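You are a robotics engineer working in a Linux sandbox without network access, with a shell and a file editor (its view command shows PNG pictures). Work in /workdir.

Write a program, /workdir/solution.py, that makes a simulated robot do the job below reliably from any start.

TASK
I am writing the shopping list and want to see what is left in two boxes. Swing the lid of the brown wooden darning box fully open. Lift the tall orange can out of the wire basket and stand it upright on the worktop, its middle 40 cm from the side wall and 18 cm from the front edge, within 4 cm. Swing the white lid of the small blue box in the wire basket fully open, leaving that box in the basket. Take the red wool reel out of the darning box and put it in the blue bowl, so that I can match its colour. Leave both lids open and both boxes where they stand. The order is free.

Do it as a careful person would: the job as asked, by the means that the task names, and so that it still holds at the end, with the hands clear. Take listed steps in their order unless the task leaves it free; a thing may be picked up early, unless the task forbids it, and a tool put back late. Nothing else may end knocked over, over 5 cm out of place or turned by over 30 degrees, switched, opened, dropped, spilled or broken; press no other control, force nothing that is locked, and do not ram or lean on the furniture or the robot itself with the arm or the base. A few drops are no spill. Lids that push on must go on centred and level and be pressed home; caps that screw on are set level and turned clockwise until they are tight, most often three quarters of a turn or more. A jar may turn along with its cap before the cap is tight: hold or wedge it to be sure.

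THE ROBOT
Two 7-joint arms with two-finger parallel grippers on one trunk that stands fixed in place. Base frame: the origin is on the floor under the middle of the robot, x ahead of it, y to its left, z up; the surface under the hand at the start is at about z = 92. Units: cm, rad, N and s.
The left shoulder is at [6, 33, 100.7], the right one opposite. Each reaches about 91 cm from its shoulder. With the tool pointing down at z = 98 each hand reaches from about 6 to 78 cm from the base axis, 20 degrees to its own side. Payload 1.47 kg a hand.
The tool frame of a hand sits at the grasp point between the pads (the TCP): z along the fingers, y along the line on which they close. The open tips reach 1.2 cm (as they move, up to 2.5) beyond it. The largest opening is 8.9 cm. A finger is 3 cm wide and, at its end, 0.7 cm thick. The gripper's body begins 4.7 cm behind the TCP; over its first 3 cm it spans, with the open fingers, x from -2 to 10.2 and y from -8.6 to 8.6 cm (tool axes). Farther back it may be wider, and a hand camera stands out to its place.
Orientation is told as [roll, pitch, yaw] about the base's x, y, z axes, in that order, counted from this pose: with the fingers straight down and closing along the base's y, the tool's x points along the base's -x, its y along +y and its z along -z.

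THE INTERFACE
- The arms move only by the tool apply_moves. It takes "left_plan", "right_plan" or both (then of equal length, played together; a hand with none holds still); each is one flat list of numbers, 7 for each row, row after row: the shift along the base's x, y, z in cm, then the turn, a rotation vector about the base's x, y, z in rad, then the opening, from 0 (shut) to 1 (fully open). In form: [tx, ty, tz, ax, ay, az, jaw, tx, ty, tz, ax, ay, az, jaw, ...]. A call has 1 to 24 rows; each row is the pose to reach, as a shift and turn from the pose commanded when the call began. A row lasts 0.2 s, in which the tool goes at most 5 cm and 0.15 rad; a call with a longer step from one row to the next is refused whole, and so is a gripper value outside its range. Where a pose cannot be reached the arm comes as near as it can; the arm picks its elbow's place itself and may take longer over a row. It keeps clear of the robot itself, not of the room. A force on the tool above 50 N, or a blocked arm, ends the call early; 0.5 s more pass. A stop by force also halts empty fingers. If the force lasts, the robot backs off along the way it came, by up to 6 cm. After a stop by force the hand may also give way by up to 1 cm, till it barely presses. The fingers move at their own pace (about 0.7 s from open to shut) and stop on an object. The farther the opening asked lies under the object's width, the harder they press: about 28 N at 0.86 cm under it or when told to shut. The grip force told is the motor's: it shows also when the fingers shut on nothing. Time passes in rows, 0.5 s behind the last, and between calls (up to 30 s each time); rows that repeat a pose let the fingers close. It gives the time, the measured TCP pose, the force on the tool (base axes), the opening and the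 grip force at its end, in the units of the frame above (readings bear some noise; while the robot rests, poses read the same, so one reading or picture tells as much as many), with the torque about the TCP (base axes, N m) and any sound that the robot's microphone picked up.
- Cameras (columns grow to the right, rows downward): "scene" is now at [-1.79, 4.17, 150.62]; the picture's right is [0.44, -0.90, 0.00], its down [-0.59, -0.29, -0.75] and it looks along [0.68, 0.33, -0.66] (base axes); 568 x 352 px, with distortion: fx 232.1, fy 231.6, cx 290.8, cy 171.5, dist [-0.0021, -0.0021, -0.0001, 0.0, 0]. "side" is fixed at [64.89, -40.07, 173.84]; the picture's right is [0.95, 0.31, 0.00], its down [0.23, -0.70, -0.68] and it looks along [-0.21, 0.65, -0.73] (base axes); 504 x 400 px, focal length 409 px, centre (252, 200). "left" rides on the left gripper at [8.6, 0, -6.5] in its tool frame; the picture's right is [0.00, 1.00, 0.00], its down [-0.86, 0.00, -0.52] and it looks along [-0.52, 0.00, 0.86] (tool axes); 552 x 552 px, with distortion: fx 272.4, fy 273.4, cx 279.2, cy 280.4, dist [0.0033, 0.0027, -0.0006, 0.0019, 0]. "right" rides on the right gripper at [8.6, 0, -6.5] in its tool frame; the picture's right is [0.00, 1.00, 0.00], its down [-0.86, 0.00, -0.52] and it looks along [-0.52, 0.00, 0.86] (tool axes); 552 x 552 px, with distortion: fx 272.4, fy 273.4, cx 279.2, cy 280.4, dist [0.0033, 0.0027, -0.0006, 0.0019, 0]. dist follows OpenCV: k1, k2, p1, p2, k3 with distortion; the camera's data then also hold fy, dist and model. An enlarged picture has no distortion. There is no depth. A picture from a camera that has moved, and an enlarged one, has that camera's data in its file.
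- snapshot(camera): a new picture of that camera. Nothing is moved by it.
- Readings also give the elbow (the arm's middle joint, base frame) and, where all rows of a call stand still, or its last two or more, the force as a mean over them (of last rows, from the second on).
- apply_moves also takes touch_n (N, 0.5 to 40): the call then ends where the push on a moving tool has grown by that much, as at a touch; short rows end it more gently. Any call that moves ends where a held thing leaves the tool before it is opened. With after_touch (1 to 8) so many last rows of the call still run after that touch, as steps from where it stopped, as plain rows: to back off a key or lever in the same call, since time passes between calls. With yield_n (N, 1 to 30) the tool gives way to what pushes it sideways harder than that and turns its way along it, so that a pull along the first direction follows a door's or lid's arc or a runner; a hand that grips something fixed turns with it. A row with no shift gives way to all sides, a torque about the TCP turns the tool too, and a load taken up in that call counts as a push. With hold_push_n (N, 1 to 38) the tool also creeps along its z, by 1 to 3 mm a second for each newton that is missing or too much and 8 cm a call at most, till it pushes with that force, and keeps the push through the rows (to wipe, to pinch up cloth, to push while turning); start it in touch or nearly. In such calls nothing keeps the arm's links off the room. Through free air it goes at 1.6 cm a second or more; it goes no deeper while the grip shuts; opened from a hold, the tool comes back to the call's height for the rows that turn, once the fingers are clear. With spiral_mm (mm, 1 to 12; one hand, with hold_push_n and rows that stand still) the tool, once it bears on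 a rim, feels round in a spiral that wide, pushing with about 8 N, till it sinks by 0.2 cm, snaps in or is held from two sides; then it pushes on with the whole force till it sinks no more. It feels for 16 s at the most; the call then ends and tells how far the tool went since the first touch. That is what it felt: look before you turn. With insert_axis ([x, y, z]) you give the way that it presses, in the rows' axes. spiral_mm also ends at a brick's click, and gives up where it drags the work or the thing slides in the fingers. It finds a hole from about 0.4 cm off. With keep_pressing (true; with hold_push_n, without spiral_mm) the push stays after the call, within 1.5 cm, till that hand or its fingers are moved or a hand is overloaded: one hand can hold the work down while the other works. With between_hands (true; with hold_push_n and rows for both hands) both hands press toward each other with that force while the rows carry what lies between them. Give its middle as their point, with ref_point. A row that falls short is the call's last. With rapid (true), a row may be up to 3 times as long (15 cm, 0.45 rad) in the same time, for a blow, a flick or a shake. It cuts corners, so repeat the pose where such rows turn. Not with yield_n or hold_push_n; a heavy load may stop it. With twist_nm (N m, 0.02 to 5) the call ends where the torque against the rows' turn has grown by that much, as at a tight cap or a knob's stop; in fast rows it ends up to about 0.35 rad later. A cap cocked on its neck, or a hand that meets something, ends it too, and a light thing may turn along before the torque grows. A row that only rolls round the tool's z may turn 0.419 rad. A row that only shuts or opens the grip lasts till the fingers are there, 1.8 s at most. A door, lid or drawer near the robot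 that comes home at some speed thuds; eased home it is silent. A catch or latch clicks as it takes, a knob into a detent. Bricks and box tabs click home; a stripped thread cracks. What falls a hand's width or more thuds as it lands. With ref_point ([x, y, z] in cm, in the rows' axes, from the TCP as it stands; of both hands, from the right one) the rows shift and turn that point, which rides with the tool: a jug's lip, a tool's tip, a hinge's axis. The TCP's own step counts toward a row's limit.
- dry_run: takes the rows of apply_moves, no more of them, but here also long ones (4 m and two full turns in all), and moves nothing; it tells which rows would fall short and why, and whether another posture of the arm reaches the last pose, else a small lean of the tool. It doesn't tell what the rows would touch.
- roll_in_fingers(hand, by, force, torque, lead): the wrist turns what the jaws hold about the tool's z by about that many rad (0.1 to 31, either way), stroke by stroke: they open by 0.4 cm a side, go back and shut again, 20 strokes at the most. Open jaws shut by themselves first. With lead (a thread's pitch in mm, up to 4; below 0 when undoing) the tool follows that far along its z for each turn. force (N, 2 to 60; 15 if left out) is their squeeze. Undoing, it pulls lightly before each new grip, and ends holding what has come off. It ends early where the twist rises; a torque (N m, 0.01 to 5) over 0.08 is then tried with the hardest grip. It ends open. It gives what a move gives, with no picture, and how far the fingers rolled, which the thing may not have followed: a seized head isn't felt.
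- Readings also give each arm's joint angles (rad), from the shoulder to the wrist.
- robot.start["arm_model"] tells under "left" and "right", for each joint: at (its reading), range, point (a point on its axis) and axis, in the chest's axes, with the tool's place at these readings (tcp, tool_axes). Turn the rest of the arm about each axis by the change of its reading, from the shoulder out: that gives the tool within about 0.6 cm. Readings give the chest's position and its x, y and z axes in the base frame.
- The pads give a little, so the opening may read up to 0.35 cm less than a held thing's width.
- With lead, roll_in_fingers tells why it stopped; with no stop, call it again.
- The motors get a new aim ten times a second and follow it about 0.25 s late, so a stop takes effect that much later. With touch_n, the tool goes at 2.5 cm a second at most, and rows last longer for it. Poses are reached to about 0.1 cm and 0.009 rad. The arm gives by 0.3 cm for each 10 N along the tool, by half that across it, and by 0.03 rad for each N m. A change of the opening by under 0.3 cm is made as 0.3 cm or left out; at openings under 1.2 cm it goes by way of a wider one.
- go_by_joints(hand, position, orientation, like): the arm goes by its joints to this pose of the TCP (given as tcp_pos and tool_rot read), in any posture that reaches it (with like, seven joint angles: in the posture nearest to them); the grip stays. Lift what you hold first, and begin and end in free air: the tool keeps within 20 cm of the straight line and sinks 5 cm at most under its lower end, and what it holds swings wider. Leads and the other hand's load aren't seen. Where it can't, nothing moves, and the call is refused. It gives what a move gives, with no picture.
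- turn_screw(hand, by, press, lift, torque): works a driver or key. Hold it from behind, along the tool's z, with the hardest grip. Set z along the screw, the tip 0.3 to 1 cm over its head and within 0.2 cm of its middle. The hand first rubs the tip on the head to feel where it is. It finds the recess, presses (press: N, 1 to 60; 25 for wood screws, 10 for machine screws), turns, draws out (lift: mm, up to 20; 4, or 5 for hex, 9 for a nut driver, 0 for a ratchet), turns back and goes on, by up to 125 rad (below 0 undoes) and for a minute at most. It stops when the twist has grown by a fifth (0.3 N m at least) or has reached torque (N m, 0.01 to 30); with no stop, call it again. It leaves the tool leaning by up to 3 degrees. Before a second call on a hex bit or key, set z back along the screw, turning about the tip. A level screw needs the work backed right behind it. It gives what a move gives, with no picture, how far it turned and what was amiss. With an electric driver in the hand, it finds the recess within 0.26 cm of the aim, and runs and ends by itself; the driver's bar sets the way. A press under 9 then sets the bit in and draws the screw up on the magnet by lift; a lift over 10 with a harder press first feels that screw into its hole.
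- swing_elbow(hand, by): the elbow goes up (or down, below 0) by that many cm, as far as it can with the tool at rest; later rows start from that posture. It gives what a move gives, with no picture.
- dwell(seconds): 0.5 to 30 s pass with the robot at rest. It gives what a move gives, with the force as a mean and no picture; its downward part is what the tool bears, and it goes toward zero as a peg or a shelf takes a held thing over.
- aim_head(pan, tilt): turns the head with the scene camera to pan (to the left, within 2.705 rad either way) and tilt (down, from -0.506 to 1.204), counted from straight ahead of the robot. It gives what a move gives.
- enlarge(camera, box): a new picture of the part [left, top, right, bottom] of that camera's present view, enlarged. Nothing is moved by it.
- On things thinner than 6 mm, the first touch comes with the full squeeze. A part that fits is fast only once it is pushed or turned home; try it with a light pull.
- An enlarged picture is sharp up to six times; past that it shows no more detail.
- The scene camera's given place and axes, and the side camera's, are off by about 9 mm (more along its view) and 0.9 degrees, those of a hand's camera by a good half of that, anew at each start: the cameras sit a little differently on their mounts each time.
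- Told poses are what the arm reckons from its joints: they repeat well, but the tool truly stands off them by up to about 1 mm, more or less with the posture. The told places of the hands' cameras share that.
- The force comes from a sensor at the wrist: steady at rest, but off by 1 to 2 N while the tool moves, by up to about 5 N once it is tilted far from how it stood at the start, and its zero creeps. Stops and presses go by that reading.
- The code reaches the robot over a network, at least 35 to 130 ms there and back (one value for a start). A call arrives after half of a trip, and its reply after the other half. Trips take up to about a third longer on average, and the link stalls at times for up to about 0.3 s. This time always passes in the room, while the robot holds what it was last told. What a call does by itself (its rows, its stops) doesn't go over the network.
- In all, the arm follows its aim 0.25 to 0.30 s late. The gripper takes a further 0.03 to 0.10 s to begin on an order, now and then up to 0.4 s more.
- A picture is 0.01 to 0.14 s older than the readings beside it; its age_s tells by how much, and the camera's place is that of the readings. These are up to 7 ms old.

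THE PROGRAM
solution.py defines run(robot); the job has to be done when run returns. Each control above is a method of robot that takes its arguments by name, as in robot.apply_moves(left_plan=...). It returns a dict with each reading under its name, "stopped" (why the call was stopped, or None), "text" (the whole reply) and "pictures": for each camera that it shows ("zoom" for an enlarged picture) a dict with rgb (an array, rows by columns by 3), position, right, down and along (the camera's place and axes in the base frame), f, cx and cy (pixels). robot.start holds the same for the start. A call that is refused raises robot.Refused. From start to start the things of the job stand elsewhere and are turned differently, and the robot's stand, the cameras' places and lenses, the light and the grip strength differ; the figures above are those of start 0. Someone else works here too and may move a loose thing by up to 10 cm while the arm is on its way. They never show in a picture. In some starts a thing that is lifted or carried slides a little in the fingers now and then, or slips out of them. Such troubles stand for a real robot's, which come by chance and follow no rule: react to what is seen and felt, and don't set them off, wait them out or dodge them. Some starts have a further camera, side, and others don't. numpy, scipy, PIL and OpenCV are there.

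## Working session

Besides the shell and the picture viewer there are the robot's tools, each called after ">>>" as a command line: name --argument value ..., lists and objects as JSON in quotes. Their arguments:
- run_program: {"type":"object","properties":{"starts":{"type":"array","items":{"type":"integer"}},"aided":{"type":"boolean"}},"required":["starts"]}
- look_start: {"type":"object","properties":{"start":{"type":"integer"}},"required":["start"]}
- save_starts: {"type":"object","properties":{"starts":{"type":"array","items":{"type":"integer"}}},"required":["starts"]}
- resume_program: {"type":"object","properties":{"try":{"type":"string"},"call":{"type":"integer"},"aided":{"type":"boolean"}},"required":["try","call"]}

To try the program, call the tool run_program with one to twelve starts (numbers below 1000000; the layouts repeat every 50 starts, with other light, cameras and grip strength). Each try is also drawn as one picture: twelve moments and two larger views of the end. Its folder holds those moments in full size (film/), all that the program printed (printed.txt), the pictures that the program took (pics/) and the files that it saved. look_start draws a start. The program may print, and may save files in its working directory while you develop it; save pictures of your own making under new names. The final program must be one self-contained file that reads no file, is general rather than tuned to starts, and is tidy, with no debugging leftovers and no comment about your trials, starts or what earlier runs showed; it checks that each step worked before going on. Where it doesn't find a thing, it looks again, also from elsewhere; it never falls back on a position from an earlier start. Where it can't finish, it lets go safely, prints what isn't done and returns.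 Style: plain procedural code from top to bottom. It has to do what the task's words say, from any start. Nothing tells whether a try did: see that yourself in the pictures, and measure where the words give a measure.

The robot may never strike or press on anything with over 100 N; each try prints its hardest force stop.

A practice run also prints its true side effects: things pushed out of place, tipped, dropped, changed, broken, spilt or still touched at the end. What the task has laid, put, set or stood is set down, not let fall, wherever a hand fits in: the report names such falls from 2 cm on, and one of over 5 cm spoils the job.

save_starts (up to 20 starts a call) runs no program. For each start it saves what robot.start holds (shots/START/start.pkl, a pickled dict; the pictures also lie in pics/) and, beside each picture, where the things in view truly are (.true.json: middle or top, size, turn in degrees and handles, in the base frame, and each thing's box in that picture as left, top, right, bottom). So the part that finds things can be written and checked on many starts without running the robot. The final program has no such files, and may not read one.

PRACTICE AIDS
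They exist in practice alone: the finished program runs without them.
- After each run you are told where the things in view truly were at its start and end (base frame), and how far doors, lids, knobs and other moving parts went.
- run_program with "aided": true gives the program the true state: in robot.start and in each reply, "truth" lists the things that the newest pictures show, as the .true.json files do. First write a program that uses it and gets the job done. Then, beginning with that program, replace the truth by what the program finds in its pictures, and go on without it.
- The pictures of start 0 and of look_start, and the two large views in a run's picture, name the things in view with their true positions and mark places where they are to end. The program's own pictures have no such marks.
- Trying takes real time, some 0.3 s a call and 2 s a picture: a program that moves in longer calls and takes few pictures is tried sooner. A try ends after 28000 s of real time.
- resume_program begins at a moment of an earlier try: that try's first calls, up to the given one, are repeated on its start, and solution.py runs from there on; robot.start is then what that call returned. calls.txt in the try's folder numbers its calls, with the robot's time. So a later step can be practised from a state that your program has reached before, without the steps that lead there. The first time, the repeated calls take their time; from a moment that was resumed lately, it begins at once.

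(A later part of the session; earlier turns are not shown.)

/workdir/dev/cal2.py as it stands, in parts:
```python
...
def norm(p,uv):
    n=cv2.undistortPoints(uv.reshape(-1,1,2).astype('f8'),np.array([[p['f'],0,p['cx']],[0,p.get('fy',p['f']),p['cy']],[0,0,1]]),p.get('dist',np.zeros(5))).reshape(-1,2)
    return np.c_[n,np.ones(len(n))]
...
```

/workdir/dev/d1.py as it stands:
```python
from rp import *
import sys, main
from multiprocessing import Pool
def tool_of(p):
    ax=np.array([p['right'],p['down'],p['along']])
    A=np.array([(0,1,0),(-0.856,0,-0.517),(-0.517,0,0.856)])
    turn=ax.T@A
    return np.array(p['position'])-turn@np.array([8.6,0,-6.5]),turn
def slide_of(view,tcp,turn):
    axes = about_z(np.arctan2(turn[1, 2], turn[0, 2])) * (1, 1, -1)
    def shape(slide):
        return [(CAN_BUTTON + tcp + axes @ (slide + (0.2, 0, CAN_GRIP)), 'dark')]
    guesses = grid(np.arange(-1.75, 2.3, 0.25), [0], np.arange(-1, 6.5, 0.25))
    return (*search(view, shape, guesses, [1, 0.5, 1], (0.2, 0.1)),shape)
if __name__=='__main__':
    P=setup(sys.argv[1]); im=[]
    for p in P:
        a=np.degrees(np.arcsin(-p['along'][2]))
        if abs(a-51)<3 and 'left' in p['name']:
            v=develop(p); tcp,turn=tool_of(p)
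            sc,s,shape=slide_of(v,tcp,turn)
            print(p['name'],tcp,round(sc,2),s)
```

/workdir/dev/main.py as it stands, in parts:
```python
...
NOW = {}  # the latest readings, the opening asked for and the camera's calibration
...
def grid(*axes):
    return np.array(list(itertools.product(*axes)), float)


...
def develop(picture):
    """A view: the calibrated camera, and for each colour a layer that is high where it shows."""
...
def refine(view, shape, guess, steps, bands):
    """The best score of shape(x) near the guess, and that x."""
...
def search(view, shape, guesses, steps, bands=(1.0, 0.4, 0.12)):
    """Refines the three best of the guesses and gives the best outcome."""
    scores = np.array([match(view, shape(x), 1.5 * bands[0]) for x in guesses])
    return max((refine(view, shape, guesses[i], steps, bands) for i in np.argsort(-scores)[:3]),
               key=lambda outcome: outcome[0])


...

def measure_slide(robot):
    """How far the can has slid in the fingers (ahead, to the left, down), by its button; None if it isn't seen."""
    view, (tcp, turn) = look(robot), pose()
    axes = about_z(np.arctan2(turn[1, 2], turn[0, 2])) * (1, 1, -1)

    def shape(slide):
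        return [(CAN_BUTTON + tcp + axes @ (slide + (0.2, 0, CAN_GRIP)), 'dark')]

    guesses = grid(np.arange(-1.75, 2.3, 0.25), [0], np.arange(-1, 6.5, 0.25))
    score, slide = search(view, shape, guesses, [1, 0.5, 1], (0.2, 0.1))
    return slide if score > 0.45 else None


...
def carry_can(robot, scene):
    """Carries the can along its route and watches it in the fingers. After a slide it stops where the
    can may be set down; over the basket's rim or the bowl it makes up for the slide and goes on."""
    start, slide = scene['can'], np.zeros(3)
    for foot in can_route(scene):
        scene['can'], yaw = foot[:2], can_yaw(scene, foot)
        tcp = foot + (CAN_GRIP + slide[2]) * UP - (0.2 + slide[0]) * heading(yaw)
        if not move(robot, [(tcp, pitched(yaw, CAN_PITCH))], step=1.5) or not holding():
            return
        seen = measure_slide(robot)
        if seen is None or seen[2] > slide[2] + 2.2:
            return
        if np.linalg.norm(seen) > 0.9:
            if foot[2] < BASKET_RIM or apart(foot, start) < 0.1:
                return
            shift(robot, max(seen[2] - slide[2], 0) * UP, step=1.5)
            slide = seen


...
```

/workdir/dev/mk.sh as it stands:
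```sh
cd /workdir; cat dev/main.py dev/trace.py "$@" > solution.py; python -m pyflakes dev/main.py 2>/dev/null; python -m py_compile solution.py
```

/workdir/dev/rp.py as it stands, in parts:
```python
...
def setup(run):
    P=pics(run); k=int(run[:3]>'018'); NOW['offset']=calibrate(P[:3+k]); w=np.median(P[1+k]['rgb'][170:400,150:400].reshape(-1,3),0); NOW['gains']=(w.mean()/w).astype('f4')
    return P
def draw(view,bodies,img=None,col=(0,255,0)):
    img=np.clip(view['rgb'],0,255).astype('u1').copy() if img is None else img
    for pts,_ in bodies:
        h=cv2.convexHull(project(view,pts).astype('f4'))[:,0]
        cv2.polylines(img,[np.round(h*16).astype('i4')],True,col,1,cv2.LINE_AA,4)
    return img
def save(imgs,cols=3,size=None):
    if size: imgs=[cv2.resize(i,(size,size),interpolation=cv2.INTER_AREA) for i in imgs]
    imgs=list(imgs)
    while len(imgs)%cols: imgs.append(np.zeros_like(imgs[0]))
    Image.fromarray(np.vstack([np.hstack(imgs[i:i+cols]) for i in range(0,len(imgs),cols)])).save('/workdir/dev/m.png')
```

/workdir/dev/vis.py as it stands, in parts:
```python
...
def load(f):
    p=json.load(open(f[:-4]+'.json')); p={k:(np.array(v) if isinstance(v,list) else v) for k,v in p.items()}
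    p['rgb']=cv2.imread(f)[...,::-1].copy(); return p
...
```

```bash
cd /workdir/dev && cat > d2.py <<'EOF'
from d1 import *
import pickle
def one(run):
    P=setup(run); out=[]; prevI=False
    for p in P:
        a=np.degrees(np.arcsin(-p['along'][2])); z=p['position'][2]
        isI=abs(a-61)<3 and z>121
        if abs(a-51)<3 and 'left' in p['name'] and not prevI:
            v=develop(p); tcp,turn=tool_of(p)
            sc,s,shape=slide_of(v,tcp,turn)
            sc0,s0=refine(v,shape,np.zeros(3),[1,0.5,1],(0.2,0.1))
            out.append((run,p['name'],tcp,turn,sc,s,sc0,s0,NOW['offset'].copy(),NOW['gains'].copy()))
        prevI=isI
    return out
if __name__=='__main__':
    runs=[os.path.basename(d) for r in ('024','025','026','027') for d in sorted(glob.glob(f'/workdir/runs/{r}_start*'))]
    with Pool(2) as pool: R=sum(pool.map(one,runs),[])
    pickle.dump(R,open('slides.pkl','wb'))
    best=np.array([max(r[4],r[6]) for r in R]); print(len(R),'best score pct',np.percentile(best,[0,0.5,1,5,50]).round(2))
    for r in R:
        if r[4]<0.56 or np.linalg.norm(r[5])>0.6 or r[6]>r[4]+0.05: print(r[0],r[1],r[2],'search %.2f'%r[4],r[5],'from zero %.2f'%r[6],r[7])
EOF
time OMP_NUM_THREADS=1 python d2.py
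```

```text
1154 best score pct [0.31 0.59 0.62 0.67 0.83]
024_start143 097_left [ 79.84  56.81 111.56] search 0.36 [-0.46 -0.01  1.57] from zero 0.11 [-0.01  0.02  0.17]
024_start143 149_left [ 51.92  47.33 107.26] search 0.54 [-0.22 -0.14 -0.3 ] from zero 0.62 [-0.02 -0.05  0.18]
025_start103 086_left [ 79.25  44.48 111.52] search 0.32 [-0.5  -0.08  3.23] from zero 0.14 [-0.14 -0.07  0.38]
025_start111 086_left [ 79.22  53.78 111.7 ] search 0.37 [-0.83  0.04  3.03] from zero 0.10 [-0.13  0.05  0.  ]
025_start117 086_left [ 74.65  43.45 111.5 ] search 0.31 [-1.01 -0.11  2.49] from zero 0.21 [0.36 0.22 0.1 ]
026_start127 137_left [ 49.54  40.59 107.37] search 0.77 [0.3  0.04 1.72] from zero 0.31 [ 0.32 -0.21  0.21]
027_start134 087_left [ 84.5   49.18 111.6 ] search 0.45 [ 0.72 -0.15  3.82] from zero 0.23 [ 0.06 -0.06  0.2 ]
027_start137 115_left [ 79.32  39.08 107.25] search 0.41 [1.62 0.03 0.88] from zero 0.69 [ 0.21 -0.19  0.02]
027_start137 130_left [ 79.28  39.16 107.2 ] search 0.41 [1.53 0.08 0.86] from zero 0.65 [ 0.15 -0.15  0.01]
027_start137 145_left [ 79.23  39.15 107.3 ] search 0.64 [ 0.45 -0.04  1.5 ] from zero 0.30 [-0.16  0.22 -0.15]
real	1m31.848s
user	2m58.750s
sys	0m0.961s
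```

```bash
cd /workdir/dev && cat > d3.py <<'EOF'
from d1 import *
import pickle
R=pickle.load(open('slides.pkl','rb')); im=[]
for r in R:
    if r[4]<0.5 or np.linalg.norm(r[5])>0.6:
        if r[1] in('130_left',): continue
        NOW['offset'],NOW['gains']=r[8],r[9]
        p=json.load(open(f'/workdir/runs/{r[0]}/pics/{r[1]}.json')); p['rgb']=np.array(Image.open(f'/workdir/runs/{r[0]}/pics/{r[1]}.png').convert('RGB'))
        v=develop(p); sc,s,shape=slide_of(v,r[2],r[3])
        v['rgb']=255*(v['rgb']/255).clip(0,1)**0.6
        i=draw(v,shape(s)); i=draw(v,shape(np.zeros(3)),i,(255,0,0))
        i=np.ascontiguousarray(i[150:552,120:440]); cv2.putText(i,r[0][-3:]+' '+r[1][:3]+' %.2f'%sc,(4,16),0,0.5,(255,255,0)); im.append(i)
save(im,4)
EOF
python d3.py
```

```text
(no output)
```

View /workdir/dev/m.png

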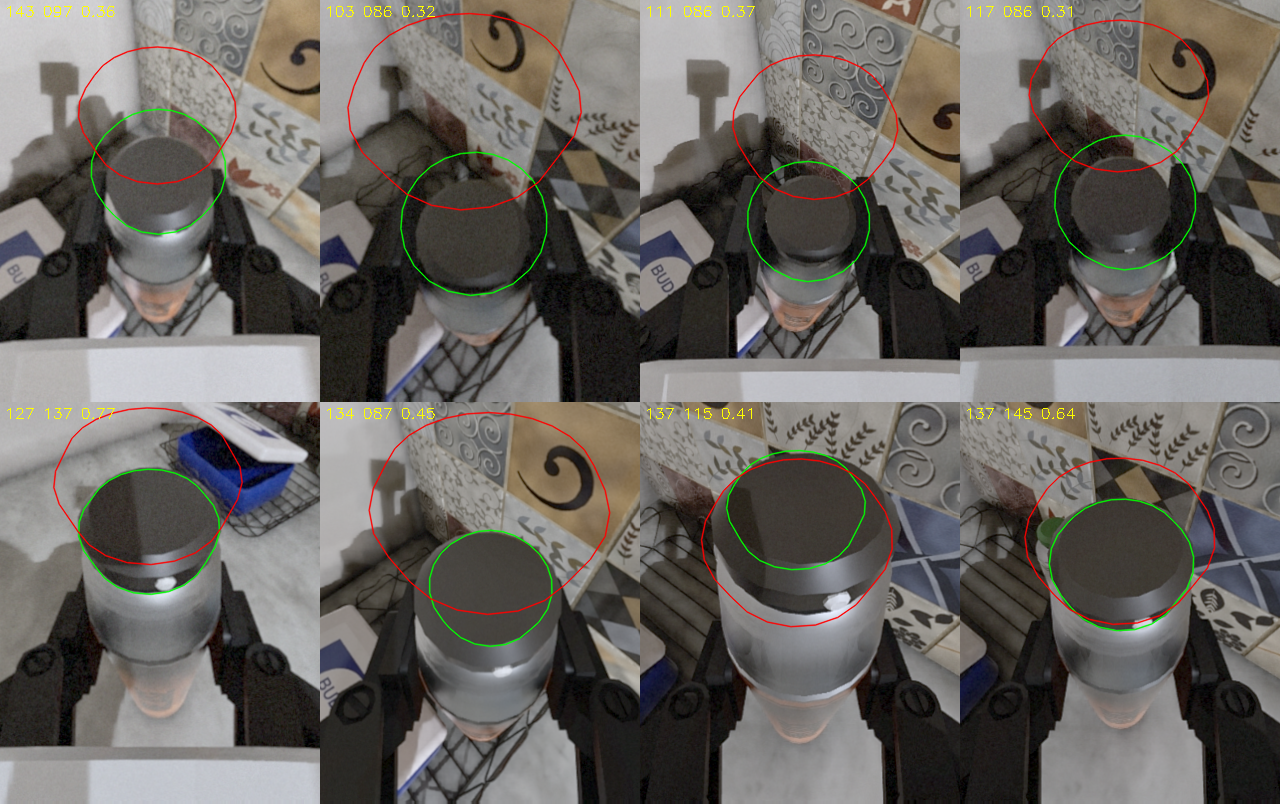

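```bash
cd /workdir && cp dev/main.py dev/main_v5.py && python - <<'EOF'
s=open('dev/main.py').read()
s=s.replace('''def measure_slide(robot):
''','''def measure_slide(robot, last):
''')
old='''    guesses = grid(np.arange(-1.75, 2.3, 0.25), [0], np.arange(-1, 6.5, 0.25))
    score, slide = search(view, shape, guesses, [1, 0.5, 1], (0.2, 0.1))
'''
new='''    anywhere = grid(np.arange(-1.75, 2.3, 0.25), [0], np.arange(-1, 6.5, 0.25))
    outcomes = [search(view, shape, guesses, [1, 0.5, 1], (0.2, 0.1)) for guesses in ([last], anywhere)]
    score, slide = max(outcomes, key=lambda outcome: outcome[0])
'''
assert old in s
s=s.replace(old,new).replace('seen = measure_slide(robot)','seen = measure_slide(robot, slide)')
open('dev/main.py','w').write(s)
EOF
diff dev/main_v5.py dev/main.py; cp dev/main.py solution.py; python -m py_compile solution.py; md5sum solution.py
cd dev && cat > d4.py <<'EOF'
from d1 import *
import pickle
R=pickle.load(open('slides.pkl','rb'))
for r in R:
    if r[4]<0.56 or np.linalg.norm(r[5])>0.6 or (r[0]=='027_start137' and r[1]=='099_left'):
        NOW['offset'],NOW['gains']=r[8],r[9]
        p=json.load(open(f'/workdir/runs/{r[0]}/pics/{r[1]}.json')); p['rgb']=np.array(Image.open(f'/workdir/runs/{r[0]}/pics/{r[1]}.png').convert('RGB'))
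        main.look=lambda robot: develop(p); main.pose=lambda: (r[2],r[3])
        print(r[0],r[1],main.measure_slide(None,np.zeros(3)))
EOF
python d4.py
```

```text
966c966
< def measure_slide(robot):
---
> def measure_slide(robot, last):
974,975c974,976
<     guesses = grid(np.arange(-1.75, 2.3, 0.25), [0], np.arange(-1, 6.5, 0.25))
<     score, slide = search(view, shape, guesses, [1, 0.5, 1], (0.2, 0.1))
---
>     anywhere = grid(np.arange(-1.75, 2.3, 0.25), [0], np.arange(-1, 6.5, 0.25))
>     outcomes = [search(view, shape, guesses, [1, 0.5, 1], (0.2, 0.1)) for guesses in ([last], anywhere)]
>     score, slide = max(outcomes, key=lambda outcome: outcome[0])
1027c1028
<         seen = measure_slide(robot)
---
>         seen = measure_slide(robot, slide)
86ac6c299721ad25dd5477c8413365c9  solution.py
024_start143 097_left None
024_start143 149_left [-0.02 -0.05  0.18]
025_start103 086_left None
025_start111 086_left None
025_start117 086_left None
026_start127 137_left [0.3  0.04 1.72]
027_start134 087_left [ 0.72 -0.15  3.82]
027_start137 099_left [ 0.04 -0.14  0.13]
027_start137 115_left [ 0.21 -0.19  0.02]
027_start137 130_left [ 0.15 -0.15  0.01]
027_start137 145_left [ 0.45 -0.04  1.5 ]
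```

>>> run_program --starts '[137,148,149,150,151,152,153,154,155,156,157,187]'

```text
start 137: the program ran to its end; ended at 180 s after 143 calls; force stops 0; side effects: none; picture: runs/028_start137/film.png
truly, at the start (base frame, cm): darning box lid middle [51.6, 4.5, 99.4], turned to -0.0 degrees (shut 0.0, open 105.0); deodorant can middle [79.6, 48.6, 102.5], turned -40.0 degrees; corner worktop top [50.0, 20.0, 92.0], turned -90.0 degrees; cotton bud box lid middle [72.1, 55.4, 99.9], turned to 24.3 degrees (shut 0.0, open 110.0); wool bowl top [66.0, 24.5, 92.5], turned -90.0 degrees; darning box middle [52.0, 4.5, 95.5], turned -90.0 degrees
truly, at the end (base frame, cm): darning box lid middle [61.9, 4.5, 106.7], turned to 105.0 degrees (shut 0.0, open 105.0); deodorant can middle [44.7, 30.0, 102.1], turned -28.0 degrees; corner worktop top [50.0, 20.0, 92.0], turned -90.0 degrees; cotton bud box lid middle [78.7, 55.5, 101.6], turned to 110.0 degrees (shut 0.0, open 110.0); darning wool reel middle [65.9, 24.5, 93.3], turned -122.0 degrees; wool bowl top [66.0, 24.5, 92.5], turned -90.0 degrees; deodorant can button middle [44.7, 30.0, 113.0], slid to -0.0 (shut 0.0, open 0.3); darning box middle [52.2, 4.5, 95.5], turned -90.0 degrees; darning wool reel middle [49.0, 7.1, 93.3], turned 58.0 degrees; darning wool reel middle [49.0, 1.6, 93.3], turned -19.0 degrees; darning wool reel middle [55.3, 7.1, 93.3], turned -122.0 degrees; darning wool reel middle [55.4, 1.9, 93.3], turned -14.0 degrees; darning wool reel middle [48.9, 12.9, 93.3], turned -123.0 degrees; darning wool reel middle [55.4, 12.8, 93.3], turned -41.0 degrees; darning wool reel middle [55.3, -4.0, 93.3], turned -140.0 degrees; hand soap bottle pump middle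 [85.2, 2.3, 108.4], slid to -0.0 (shut 0.0, open 1.3)
truly, parts that move: darning box lid turns from 0 (shut) to 105 (open) degrees: -0 at the start, -0 to 105 on the way, 105 at the end; cotton bud box lid turns from 0 (shut) to 110 (open) degrees: 24.3 at the start, 24.3 to 110 on the way, 110 at the end; deodorant can button slides from 0 (shut) to 3 (open) mm: -0 at the start, -0 to -0 on the way, -0 at the end; hand soap bottle pump slides from 0 (shut) to 13 (open) mm: -0 at the start, -0 to -0 on the way, -0 at the end; air freshener can button slides from 0 (shut) to 3 (open) mm: -0 at the start, -0 to -0 on the way, -0 at the end
Done.

start 148: the program ran to its end; ended at 182 s after 139 calls; force stops 0; side effects: none; picture: runs/028_start148/film.png
truly, at the start (base frame, cm): darning box lid middle [51.6, 0.3, 99.4], turned to -0.0 degrees (shut 0.0, open 105.0); deodorant can middle [79.6, 44.4, 102.5], turned -40.0 degrees; corner worktop top [50.0, 20.0, 92.0], turned -90.0 degrees; cotton bud box lid middle [72.1, 51.2, 99.9], turned to 24.3 degrees (shut 0.0, open 110.0); wool bowl top [66.0, 20.3, 92.5], turned -90.0 degrees; darning box middle [52.0, 0.3, 95.5], turned -90.0 degrees
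truly, at the end (base frame, cm): darning box lid middle [62.0, 0.2, 106.7], turned to 105.0 degrees (shut 0.0, open 105.0); deodorant can middle [44.9, 30.1, 102.1], turned -23.0 degrees; corner worktop top [50.0, 20.0, 92.0], turned -90.0 degrees; cotton bud box lid middle [78.7, 51.3, 101.6], turned to 110.0 degrees (shut 0.0, open 110.0); darning wool reel middle [66.0, 20.4, 93.3], turned -118.0 degrees; wool bowl top [66.0, 20.3, 92.5], turned -90.0 degrees; darning box middle [52.2, 0.3, 95.5], turned -90.0 degrees; deodorant can button middle [44.9, 30.1, 113.0], slid to -0.0 (shut 0.0, open 0.3); darning wool reel middle [49.1, 2.9, 93.3], turned 58.0 degrees; darning wool reel middle [49.0, -2.5, 93.3], turned -19.0 degrees; darning wool reel middle [55.4, 2.8, 93.3], turned -122.0 degrees; darning wool reel middle [55.4, -2.4, 93.3], turned -14.0 degrees; darning wool reel middle [48.9, 8.7, 93.3], turned -123.0 degrees; darning wool reel middle [55.4, 8.6, 93.3], turned -41.0 degrees; darning wool reel middle [55.3, -8.2, 93.3], turned -140.0 degrees; hand soap bottle pump middle [85.2, 2.3, 108.4], slid to -0.0 (shut 0.0, open 1.3)
truly, parts that move: darning box lid turns from 0 (shut) to 105 (open) degrees: -0 at the start, -0 to 105 on the way, 105 at the end; cotton bud box lid turns from 0 (shut) to 110 (open) degrees: 24.3 at the start, 24.3 to 110 on the way, 110 at the end; deodorant can button slides from 0 (shut) to 3 (open) mm: -0 at the start, -0 to -0 on the way, -0 at the end; hand soap bottle pump slides from 0 (shut) to 13 (open) mm: -0 at the start, -0 to -0 on the way, -0 at the end; tap lever turns from 0 (shut) to 28 (open) degrees: -0 at the start, -0 to -0 on the way, -0 at the end; air freshener can button slides from 0 (shut) to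 3 (open) mm: -0 at the start, -0 to -0 on the way, -0 at the end
Done.

start 149: the program ran to its end; ended at 169 s after 139 calls; force stops 0; side effects: none; picture: runs/028_start149/film.png
truly, at the start (base frame, cm): darning box lid middle [51.6, 0.3, 99.4], turned to -0.0 degrees (shut 0.0, open 105.0); deodorant can middle [79.6, 44.4, 102.5], turned -40.0 degrees; corner worktop top [50.0, 20.0, 92.0], turned -90.0 degrees; cotton bud box lid middle [72.1, 51.2, 99.9], turned to 24.3 degrees (shut 0.0, open 110.0); wool bowl top [66.0, 20.3, 92.5], turned -90.0 degrees; darning box middle [52.0, 0.3, 95.5], turned -90.0 degrees
truly, at the end (base frame, cm): darning box lid middle [61.9, 0.3, 106.7], turned to 105.0 degrees (shut 0.0, open 105.0); deodorant can middle [44.7, 29.3, 102.1], turned -21.0 degrees; corner worktop top [50.0, 20.0, 92.0], turned -90.0 degrees; cotton bud box lid middle [78.7, 51.3, 101.6], turned to 110.0 degrees (shut 0.0, open 110.0); darning wool reel middle [66.0, 20.3, 93.3], turned -105.0 degrees; wool bowl top [66.0, 20.3, 92.5], turned -90.0 degrees; darning box middle [52.2, 0.3, 95.5], turned -90.0 degrees; deodorant can button middle [44.7, 29.3, 113.0], slid to -0.0 (shut 0.0, open 0.3); darning wool reel middle [49.0, 2.9, 93.3], turned 58.0 degrees; darning wool reel middle [49.0, -2.5, 93.3], turned -19.0 degrees; darning wool reel middle [55.3, 2.9, 93.3], turned -122.0 degrees; darning wool reel middle [55.4, -2.3, 93.3], turned -14.0 degrees; darning wool reel middle [48.9, 8.7, 93.3], turned -123.0 degrees; darning wool reel middle [55.4, 8.6, 93.3], turned -41.0 degrees; darning wool reel middle [55.3, -8.2, 93.3], turned -140.0 degrees; hand soap bottle pump middle [85.2, 2.3, 108.4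], slid to -0.0 (shut 0.0, open 1.3)
truly, parts that move: darning box lid turns from 0 (shut) to 105 (open) degrees: -0 at the start, -0 to 105 on the way, 105 at the end; cotton bud box lid turns from 0 (shut) to 110 (open) degrees: 24.3 at the start, 24.3 to 110 on the way, 110 at the end; deodorant can button slides from 0 (shut) to 3 (open) mm: -0 at the start, -0 to -0 on the way, -0 at the end; hand soap bottle pump slides from 0 (shut) to 13 (open) mm: -0 at the start, -0 to -0 on the way, -0 at the end; tap lever turns from 0 (shut) to 28 (open) degrees: -0 at the start, -0 to -0 on the way, -0 at the end; air freshener can button slides from 0 (shut) to 3 (open) mm: -0 at the start, -0 to -0 on the way, -0 at the end
Done.

start 150: the program ran to its end; ended at 176 s after 143 calls; force stops 0; side effects: none; picture: runs/028_start150/film.png
truly, at the start (base frame, cm): darning box lid middle [51.6, 4.0, 99.4], turned to -0.0 degrees (shut 0.0, open 105.0); deodorant can middle [79.6, 48.1, 102.5], turned -40.0 degrees; corner worktop top [50.0, 20.0, 92.0], turned -90.0 degrees; cotton bud box lid middle [72.1, 54.9, 99.9], turned to 24.3 degrees (shut 0.0, open 110.0); wool bowl top [66.0, 24.0, 92.5], turned -90.0 degrees; darning box middle [52.0, 4.0, 95.5], turned -90.0 degrees
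truly, at the end (base frame, cm): darning box lid middle [61.9, 4.0, 106.7], turned to 105.0 degrees (shut 0.0, open 105.0); deodorant can middle [44.7, 29.9, 102.1], turned -23.0 degrees; corner worktop top [50.0, 20.0, 92.0], turned -90.0 degrees; cotton bud box lid middle [78.6, 55.0, 101.6], turned to 110.0 degrees (shut 0.0, open 110.0); darning wool reel middle [66.0, 24.1, 93.3], turned -104.0 degrees; wool bowl top [66.0, 24.0, 92.5], turned -90.0 degrees; deodorant can button middle [44.7, 29.9, 113.0], slid to -0.0 (shut 0.0, open 0.3); darning box middle [52.1, 4.0, 95.5], turned -90.0 degrees; darning wool reel middle [48.9, 6.6, 93.3], turned 58.0 degrees; darning wool reel middle [48.9, 1.1, 93.3], turned -19.0 degrees; darning wool reel middle [55.2, 6.6, 93.3], turned -122.0 degrees; darning wool reel middle [55.3, 1.4, 93.3], turned -14.0 degrees; darning wool reel middle [48.8, 12.3, 93.3], turned -123.0 degrees; darning wool reel middle [55.3, 12.3, 93.3], turned -41.0 degrees; darning wool reel middle [55.2, -4.5, 93.3], turned -140.0 degrees; hand soap bottle pump middle [85.2, 2.3, 108.4], slid to -0.0 (shut 0.0, open 1.3)
truly, parts that move: darning box lid turns from 0 (shut) to 105 (open) degrees: -0 at the start, -0 to 105 on the way, 105 at the end; cotton bud box lid turns from 0 (shut) to 110 (open) degrees: 24.3 at the start, 24.3 to 110 on the way, 110 at the end; deodorant can button slides from 0 (shut) to 3 (open) mm: -0 at the start, -0 to -0 on the way, -0 at the end; hand soap bottle pump slides from 0 (shut) to 13 (open) mm: -0 at the start, -0 to -0 on the way, -0 at the end; air freshener can button slides from 0 (shut) to 3 (open) mm: -0 at the start, -0 to -0 on the way, -0 at the end
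Done.

start 151: the program ran to its end; ended at 187 s after 150 calls; force stops 0; side effects: none; picture: runs/028_start151/film.png
truly, at the start (base frame, cm): darning box lid middle [48.5, 13.0, 99.4], turned to -0.0 degrees (shut 0.0, open 105.0); deodorant can middle [76.5, 57.1, 102.5], turned -40.0 degrees; cotton bud box lid middle [69.0, 63.9, 99.9], turned to 24.3 degrees (shut 0.0, open 110.0); wool bowl top [62.9, 33.0, 92.5], turned -90.0 degrees; darning box middle [48.9, 13.0, 95.5], turned -90.0 degrees
truly, at the end (base frame, cm): darning box lid middle [58.8, 13.0, 106.7], turned to 105.0 degrees (shut 0.0, open 105.0); deodorant can middle [49.7, 34.7, 102.1], turned -27.0 degrees; corner worktop top [55.0, 25.0, 92.0], turned -90.0 degrees; cotton bud box lid middle [75.6, 64.1, 101.6], turned to 110.0 degrees (shut 0.0, open 110.0); darning wool reel middle [62.8, 33.2, 93.3], turned -103.0 degrees; wool bowl top [62.9, 33.0, 92.5], turned -90.0 degrees; deodorant can button middle [49.7, 34.7, 113.0], slid to -0.0 (shut 0.0, open 0.3); darning box middle [49.0, 13.0, 95.5], turned -90.0 degrees; darning wool reel middle [45.9, 15.6, 93.3], turned 58.0 degrees; darning wool reel middle [45.9, 10.2, 93.3], turned -19.0 degrees; darning wool reel middle [52.2, 15.6, 93.3], turned -122.0 degrees; darning wool reel middle [52.3, 10.4, 93.3], turned -14.0 degrees; darning wool reel middle [45.7, 21.4, 93.3], turned -123.0 degrees; darning wool reel middle [52.3, 21.3, 93.3], turned -41.0 degrees; darning wool reel middle [52.2, 4.5, 93.3], turned -140.0 degrees; wool bowl middle [62.9, 33.0, 94.0], turned -90.0 degrees
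truly, parts that move: darning box lid turns from 0 (shut) to 105 (open) degrees: -0 at the start, -0 to 105 on the way, 105 at the end; cotton bud box lid turns from 0 (shut) to 110 (open) degrees: 24.3 at the start, 24.3 to 110 on the way, 110 at the end; deodorant can button slides from 0 (shut) to 3 (open) mm: -0 at the start, -0 to -0 on the way, -0 at the end; hand soap bottle pump slides from 0 (shut) to 13 (open) mm: -0 at the start, -0 to -0 on the way, -0 at the end; air freshener can button slides from 0 (shut) to 3 (open) mm: -0 at the start, -0 to -0 on the way, -0 at the end
Done.

start 152: the program ran to its end; ended at 182 s after 150 calls; force stops 0; side effects: none; picture: runs/028_start152/film.png
truly, at the start (base frame, cm): darning box lid middle [36.1, 3.0, 99.4], turned to -0.0 degrees (shut 0.0, open 105.0); deodorant can middle [64.1, 47.1, 102.5], turned -40.0 degrees; corner worktop top [45.0, 15.0, 92.0], turned -90.0 degrees; cotton bud box lid middle [56.6, 53.9, 99.9], turned to 24.3 degrees (shut 0.0, open 110.0); wool bowl top [50.5, 23.0, 92.5], turned -90.0 degrees; darning box middle [36.5, 3.0, 95.5], turned -90.0 degrees; wool bowl middle [50.5, 23.0, 94.0], turned -90.0 degrees
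truly, at the end (base frame, cm): darning box lid middle [46.5, 2.9, 106.7], turned to 105.0 degrees (shut 0.0, open 105.0); deodorant can middle [39.6, 24.8, 102.1], turned -26.0 degrees; corner worktop top [45.0, 15.0, 92.0], turned -90.0 degrees; cotton bud box lid middle [63.1, 54.0, 101.6], turned to 110.0 degrees (shut 0.0, open 110.0); darning wool reel middle [50.6, 23.2, 93.3], turned -103.0 degrees; wool bowl top [50.5, 23.0, 92.5], turned -90.0 degrees; deodorant can button middle [39.6, 24.8, 113.0], slid to -0.0 (shut 0.0, open 0.3); darning box middle [36.7, 3.0, 95.5], turned -90.0 degrees; darning wool reel middle [33.6, 5.6, 93.3], turned 58.0 degrees; darning wool reel middle [33.5, 0.2, 93.3], turned -19.0 degrees; darning wool reel middle [39.9, 5.6, 93.3], turned -122.0 degrees; darning wool reel middle [39.9, 0.4, 93.3], turned -14.0 degrees; darning wool reel middle [33.4, 11.4, 93.3], turned -123.0 degrees; darning wool reel middle [39.9, 11.3, 93.3], turned -41.0 degrees; darning wool reel middle [39.8, -5.5, 93.3], turned -140.0 degrees; wool bowl middle [50.5, 23.0, 94.0], turned -90.0 degrees
truly, parts that move: darning box lid turns from 0 (shut) to 105 (open) degrees: -0 at the start, -0 to 105 on the way, 105 at the end; cotton bud box lid turns from 0 (shut) to 110 (open) degrees: 24.3 at the start, 24.2 to 110 on the way, 110 at the end; deodorant can button slides from 0 (shut) to 3 (open) mm: -0 at the start, -0 to -0 on the way, -0 at the end; air freshener can button slides from 0 (shut) to 3 (open) mm: -0 at the start, -0 to -0 on the way, -0 at the end; hand soap bottle pump slides from 0 (shut) to 13 (open) mm: -0 at the start, -0 to -0 on the way, -0 at the end
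Done.

start 153: the program ran to its end; ended at 185 s after 148 calls; force stops 0; side effects: none; picture: runs/028_start153/film.png
truly, at the start (base frame, cm): darning box lid middle [51.6, 0.5, 99.4], turned to -0.0 degrees (shut 0.0, open 105.0); deodorant can middle [79.6, 44.6, 102.5], turned -40.0 degrees; corner worktop top [50.0, 20.0, 92.0], turned -90.0 degrees; cotton bud box lid middle [72.1, 51.4, 99.9], turned to 24.3 degrees (shut 0.0, open 110.0); wool bowl top [66.0, 20.5, 92.5], turned -90.0 degrees; darning box middle [52.0, 0.5, 95.5], turned -90.0 degrees
truly, at the end (base frame, cm): darning box lid middle [61.9, 0.5, 106.7], turned to 105.0 degrees (shut 0.0, open 105.0); deodorant can middle [45.1, 31.0, 102.1], turned -17.0 degrees; corner worktop top [50.0, 20.0, 92.0], turned -90.0 degrees; cotton bud box lid middle [78.7, 51.5, 101.6], turned to 110.0 degrees (shut 0.0, open 110.0); darning wool reel middle [66.0, 20.8, 93.3], turned -120.0 degrees; wool bowl top [66.0, 20.5, 92.5], turned -90.0 degrees; darning box middle [52.1, 0.5, 95.5], turned -90.0 degrees; darning wool reel middle [49.0, 3.1, 93.3], turned 58.0 degrees; darning wool reel middle [49.0, -2.3, 93.3], turned -19.0 degrees; darning wool reel middle [55.3, 3.1, 93.3], turned -122.0 degrees; deodorant can button middle [45.1, 31.0, 113.0], slid to -0.0 (shut 0.0, open 0.3); darning wool reel middle [55.4, -2.1, 93.3], turned -14.0 degrees; darning wool reel middle [48.8, 8.8, 93.3], turned -123.0 degrees; darning wool reel middle [55.3, 8.8, 93.3], turned -41.0 degrees; darning wool reel middle [55.3, -8.0, 93.3], turned -140.0 degrees; hand soap bottle pump middle [85.2, 2.3, 108.4], slid to -0.0 (shut 0.0, open 1.3)
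truly, parts that move: darning box lid turns from 0 (shut) to 105 (open) degrees: -0 at the start, -0 to 105 on the way, 105 at the end; cotton bud box lid turns from 0 (shut) to 110 (open) degrees: 24.3 at the start, 24.3 to 110 on the way, 110 at the end; deodorant can button slides from 0 (shut) to 3 (open) mm: -0 at the start, -0 to -0 on the way, -0 at the end; hand soap bottle pump slides from 0 (shut) to 13 (open) mm: -0 at the start, -0 to -0 on the way, -0 at the end; tap lever turns from 0 (shut) to 28 (open) degrees: -0 at the start, -0 to -0 on the way, -0 at the end; air freshener can button slides from 0 (shut) to 3 (open) mm: -0 at the start, -0 to -0 on the way, -0 at the end
Done.

start 154: the program ran to its end; ended at 166 s after 139 calls; force stops 0; side effects: none; picture: runs/028_start154/film.png
truly, at the start (base frame, cm): darning box lid middle [51.6, 0.1, 99.4], turned to -0.0 degrees (shut 0.0, open 105.0); deodorant can middle [79.6, 44.2, 102.5], turned -40.0 degrees; corner worktop top [50.0, 20.0, 92.0], turned -90.0 degrees; cotton bud box lid middle [72.1, 51.0, 99.9], turned to 24.3 degrees (shut 0.0, open 110.0); wool bowl top [66.0, 20.1, 92.5], turned -90.0 degrees; darning box middle [52.0, 0.1, 95.5], turned -90.0 degrees
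truly, at the end (base frame, cm): darning box lid middle [61.9, 0.0, 106.7], turned to 105.0 degrees (shut 0.0, open 105.0); deodorant can middle [45.0, 29.9, 102.1], turned -27.0 degrees; corner worktop top [50.0, 20.0, 92.0], turned -90.0 degrees; cotton bud box lid middle [78.8, 51.0, 101.6], turned to 110.0 degrees (shut 0.0, open 110.0); darning wool reel middle [66.0, 20.2, 93.3], turned -104.0 degrees; wool bowl top [66.0, 20.1, 92.5], turned -90.0 degrees; darning box middle [52.2, 0.1, 95.5], turned -90.0 degrees; deodorant can button middle [45.0, 29.9, 113.0], slid to -0.0 (shut 0.0, open 0.3); darning wool reel middle [49.1, 2.7, 93.3], turned 58.0 degrees; darning wool reel middle [49.0, -2.7, 93.3], turned -19.0 degrees; darning wool reel middle [55.3, 2.7, 93.3], turned -122.0 degrees; darning wool reel middle [55.4, -2.5, 93.3], turned -14.0 degrees; darning wool reel middle [48.9, 8.5, 93.3], turned -123.0 degrees; darning wool reel middle [55.4, 8.4, 93.3], turned -41.0 degrees; darning wool reel middle [55.3, -8.4, 93.3], turned -140.0 degrees; hand soap bottle pump middle [85.2, 2.3, 108.4], slid to -0.0 (shut 0.0, open 1.3)
truly, parts that move: darning box lid turns from 0 (shut) to 105 (open) degrees: -0 at the start, -0 to 105 on the way, 105 at the end; cotton bud box lid turns from 0 (shut) to 110 (open) degrees: 24.3 at the start, 24.3 to 110 on the way, 110 at the end; deodorant can button slides from 0 (shut) to 3 (open) mm: -0 at the start, -0 to -0 on the way, -0 at the end; hand soap bottle pump slides from 0 (shut) to 13 (open) mm: -0 at the start, -0 to -0 on the way, -0 at the end; tap lever turns from 0 (shut) to 28 (open) degrees: -0 at the start, -0 to -0 on the way, -0 at the end; air freshener can button slides from 0 (shut) to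 3 (open) mm: -0 at the start, -0 to -0 on the way, -0 at the end
Done.

start 155: the program ran to its end; ended at 200 s after 154 calls; force stops 0; side effects: none; picture: runs/028_start155/film.png
truly, at the start (base frame, cm): darning box lid middle [51.6, 8.6, 99.4], turned to -0.0 degrees (shut 0.0, open 105.0); deodorant can middle [79.6, 52.7, 102.5], turned -40.0 degrees; corner worktop top [50.0, 25.0, 92.0], turned -90.0 degrees; cotton bud box lid middle [72.1, 59.5, 99.9], turned to 24.3 degrees (shut 0.0, open 110.0); wool bowl top [66.0, 28.6, 92.5], turned -90.0 degrees; darning box middle [52.0, 8.6, 95.5], turned -90.0 degrees
truly, at the end (base frame, cm): darning box lid middle [61.9, 8.6, 106.7], turned to 105.0 degrees (shut 0.0, open 105.0); deodorant can middle [45.1, 35.0, 102.1], turned -17.0 degrees; corner worktop top [50.0, 25.0, 92.0], turned -90.0 degrees; cotton bud box lid middle [78.6, 59.6, 101.6], turned to 110.0 degrees (shut 0.0, open 110.0); darning wool reel middle [66.0, 28.8, 93.3], turned -104.0 degrees; wool bowl top [66.0, 28.6, 92.5], turned -90.0 degrees; deodorant can button middle [45.1, 35.0, 113.0], slid to -0.0 (shut 0.0, open 0.3); darning box middle [52.1, 8.6, 95.5], turned -90.0 degrees; darning wool reel middle [49.0, 11.2, 93.3], turned 58.0 degrees; darning wool reel middle [49.0, 5.8, 93.3], turned -19.0 degrees; darning wool reel middle [55.3, 11.2, 93.3], turned -122.0 degrees; darning wool reel middle [55.4, 6.0, 93.3], turned -14.0 degrees; darning wool reel middle [48.8, 17.0, 93.3], turned -123.0 degrees; darning wool reel middle [55.4, 16.9, 93.3], turned -41.0 degrees; darning wool reel middle [55.3, 0.1, 93.3], turned -140.0 degrees; hand soap bottle pump middle [85.2, 7.3, 108.4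], slid to -0.0 (shut 0.0, open 1.3)
truly, parts that move: darning box lid turns from 0 (shut) to 105 (open) degrees: -0 at the start, -0 to 105 on the way, 105 at the end; cotton bud box lid turns from 0 (shut) to 110 (open) degrees: 24.3 at the start, 24.3 to 110 on the way, 110 at the end; deodorant can button slides from 0 (shut) to 3 (open) mm: -0 at the start, -0 to -0 on the way, -0 at the end; hand soap bottle pump slides from 0 (shut) to 13 (open) mm: -0 at the start, -0 to -0 on the way, -0 at the end; tap lever turns from 0 (shut) to 28 (open) degrees: -0 at the start, -0 to -0 on the way, -0 at the end; air freshener can button slides from 0 (shut) to 3 (open) mm: -0 at the start, -0 to -0 on the way, -0 at the end
Done.

start 156: the program ran to its end; ended at 171 s after 140 calls; force stops 0; side effects: none; picture: runs/028_start156/film.png
truly, at the start (base frame, cm): darning box lid middle [51.6, -2.0, 99.4], turned to -0.0 degrees (shut 0.0, open 105.0); deodorant can middle [79.6, 42.1, 102.5], turned -40.0 degrees; corner worktop top [50.0, 20.0, 92.0], turned -90.0 degrees; cotton bud box lid middle [72.1, 48.9, 99.9], turned to 24.3 degrees (shut 0.0, open 110.0); wool bowl top [66.0, 18.0, 92.5], turned -90.0 degrees; darning box middle [52.0, -2.0, 95.5], turned -90.0 degrees
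truly, at the end (base frame, cm): darning box lid middle [61.9, -2.1, 106.7], turned to 105.0 degrees (shut 0.0, open 105.0); deodorant can middle [44.8, 29.8, 102.1], turned -28.0 degrees; corner worktop top [50.0, 20.0, 92.0], turned -90.0 degrees; cotton bud box lid middle [78.7, 49.0, 101.6], turned to 110.0 degrees (shut 0.0, open 110.0); darning wool reel middle [65.9, 18.2, 93.3], turned -103.0 degrees; wool bowl top [66.0, 18.0, 92.5], turned -90.0 degrees; darning box middle [52.1, -2.0, 95.5], turned -90.0 degrees; darning wool reel middle [49.0, 0.6, 93.3], turned 58.0 degrees; darning wool reel middle [48.9, -4.8, 93.3], turned -19.0 degrees; darning wool reel middle [55.3, 0.6, 93.3], turned -122.0 degrees; darning wool reel middle [55.4, -4.6, 93.3], turned -14.0 degrees; darning wool reel middle [48.8, 6.4, 93.3], turned -123.0 degrees; darning wool reel middle [55.4, 6.3, 93.3], turned -41.0 degrees; darning wool reel middle [55.2, -10.5, 93.3], turned -140.0 degrees; deodorant can button middle [44.8, 29.8, 113.0], slid to -0.0 (shut 0.0, open 0.3); china duck middle [77.0, -3.9, 98.5], turned -50.0 degrees
truly, parts that move: darning box lid turns from 0 (shut) to 105 (open) degrees: -0 at the start, -0 to 105 on the way, 105 at the end; cotton bud box lid turns from 0 (shut) to 110 (open) degrees: 24.3 at the start, 24.3 to 110 on the way, 110 at the end; deodorant can button slides from 0 (shut) to 3 (open) mm: -0 at the start, -0 to -0 on the way, -0 at the end; hand soap bottle pump slides from 0 (shut) to 13 (open) mm: -0 at the start, -0 to -0 on the way, -0 at the end; tap lever turns from 0 (shut) to 28 (open) degrees: -0 at the start, -0 to -0 on the way, -0 at the end; tap spout turns from 0 (shut) to -70 (open) degrees: 0 at the start,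 0 to 0 on the way, 0 at the end; air freshener can button slides from 0 (shut) to 3 (open) mm: -0 at the start, -0 to -0 on the way, -0 at the end
Done.

start 157: the program ran to its end; ended at 178 s after 141 calls; force stops 0; side effects: none; picture: runs/028_start157/film.png
truly, at the start (base frame, cm): darning box lid middle [51.5, 13.0, 99.4], turned to -0.0 degrees (shut 0.0, open 105.0); deodorant can middle [79.5, 57.1, 102.5], turned -40.0 degrees; corner worktop top [55.0, 25.0, 92.0], turned -90.0 degrees; cotton bud box lid middle [72.0, 63.9, 99.9], turned to 24.3 degrees (shut 0.0, open 110.0); wool bowl top [65.9, 33.0, 92.5], turned -90.0 degrees; darning box middle [51.9, 13.0, 95.5], turned -90.0 degrees
truly, at the end (base frame, cm): darning box lid middle [61.8, 13.0, 106.7], turned to 105.0 degrees (shut 0.0, open 105.0); deodorant can middle [49.7, 34.8, 102.1], turned -28.0 degrees; corner worktop top [55.0, 25.0, 92.0], turned -90.0 degrees; cotton bud box lid middle [78.5, 64.1, 101.6], turned to 110.0 degrees (shut 0.0, open 110.0); darning wool reel middle [65.8, 33.0, 93.3], turned -104.0 degrees; wool bowl top [65.9, 33.0, 92.5], turned -90.0 degrees; deodorant can button middle [49.7, 34.8, 113.0], slid to -0.0 (shut 0.0, open 0.3); darning box middle [52.0, 13.0, 95.5], turned -90.0 degrees; darning wool reel middle [48.9, 15.5, 93.3], turned 58.0 degrees; darning wool reel middle [48.9, 10.1, 93.3], turned -19.0 degrees; darning wool reel middle [55.2, 15.5, 93.3], turned -122.0 degrees; darning wool reel middle [55.3, 10.4, 93.3], turned -14.0 degrees; darning wool reel middle [48.7, 21.3, 93.3], turned -123.0 degrees; darning wool reel middle [55.2, 21.3, 93.3], turned -41.0 degrees; darning wool reel middle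 [55.2, 4.5, 93.3], turned -140.0 degrees; wool bowl middle [65.9, 33.0, 94.0], turned -90.0 degrees
truly, parts that move: darning box lid turns from 0 (shut) to 105 (open) degrees: -0 at the start, -0 to 105 on the way, 105 at the end; cotton bud box lid turns from 0 (shut) to 110 (open) degrees: 24.3 at the start, 24.3 to 110 on the way, 110 at the end; deodorant can button slides from 0 (shut) to 3 (open) mm: -0 at the start, -0 to -0 on the way, -0 at the end; hand soap bottle pump slides from 0 (shut) to 13 (open) mm: -0 at the start, -0 to -0 on the way, -0 at the end; air freshener can button slides from 0 (shut) to 3 (open) mm: -0 at the start, -0 to -0 on the way, -0 at the end
Done.

start 187: the program ran to its end; ended at 177 s after 143 calls; force stops 0; side effects: none; picture: runs/028_start187/film.png
truly, at the start (base frame, cm): darning box lid middle [51.6, 4.5, 99.4], turned to -0.0 degrees (shut 0.0, open 105.0); deodorant can middle [79.6, 48.6, 102.5], turned -40.0 degrees; corner worktop top [50.0, 20.0, 92.0], turned -90.0 degrees; cotton bud box lid middle [72.1, 55.4, 99.9], turned to 24.3 degrees (shut 0.0, open 110.0); wool bowl top [66.0, 24.5, 92.5], turned -90.0 degrees; darning box middle [52.0, 4.5, 95.5], turned -90.0 degrees
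truly, at the end (base frame, cm): darning box lid middle [62.0, 4.4, 106.7], turned to 105.0 degrees (shut 0.0, open 105.0); deodorant can middle [44.6, 30.0, 102.1], turned -28.0 degrees; corner worktop top [50.0, 20.0, 92.0], turned -90.0 degrees; cotton bud box lid middle [78.7, 55.5, 101.6], turned to 110.0 degrees (shut 0.0, open 110.0); darning wool reel middle [65.9, 24.4, 93.3], turned -103.0 degrees; wool bowl top [66.0, 24.5, 92.5], turned -90.0 degrees; deodorant can button middle [44.6, 30.0, 113.0], slid to -0.0 (shut 0.0, open 0.3); darning box middle [52.2, 4.5, 95.5], turned -90.0 degrees; darning wool reel middle [49.0, 7.1, 93.3], turned 58.0 degrees; darning wool reel middle [49.0, 1.6, 93.3], turned -19.0 degrees; darning wool reel middle [55.3, 7.0, 93.3], turned -122.0 degrees; darning wool reel middle [55.4, 1.8, 93.3], turned -14.0 degrees; darning wool reel middle [48.9, 12.9, 93.3], turned -123.0 degrees; darning wool reel middle [55.4, 12.8, 93.3], turned -41.0 degrees; darning wool reel middle [55.3, -4.0, 93.3], turned -140.0 degrees; hand soap bottle pump middle [85.2, 2.3, 108.4], slid to -0.0 (shut 0.0, open 1.3)
truly, parts that move: darning box lid turns from 0 (shut) to 105 (open) degrees: -0 at the start, -0 to 105 on the way, 105 at the end; cotton bud box lid turns from 0 (shut) to 110 (open) degrees: 24.3 at the start, 24.3 to 110 on the way, 110 at the end; deodorant can button slides from 0 (shut) to 3 (open) mm: -0 at the start, -0 to -0 on the way, -0 at the end; hand soap bottle pump slides from 0 (shut) to 13 (open) mm: -0 at the start, -0 to -0 on the way, -0 at the end; air freshener can button slides from 0 (shut) to 3 (open) mm: -0 at the start, -0 to -0 on the way, -0 at the end
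Done.
```

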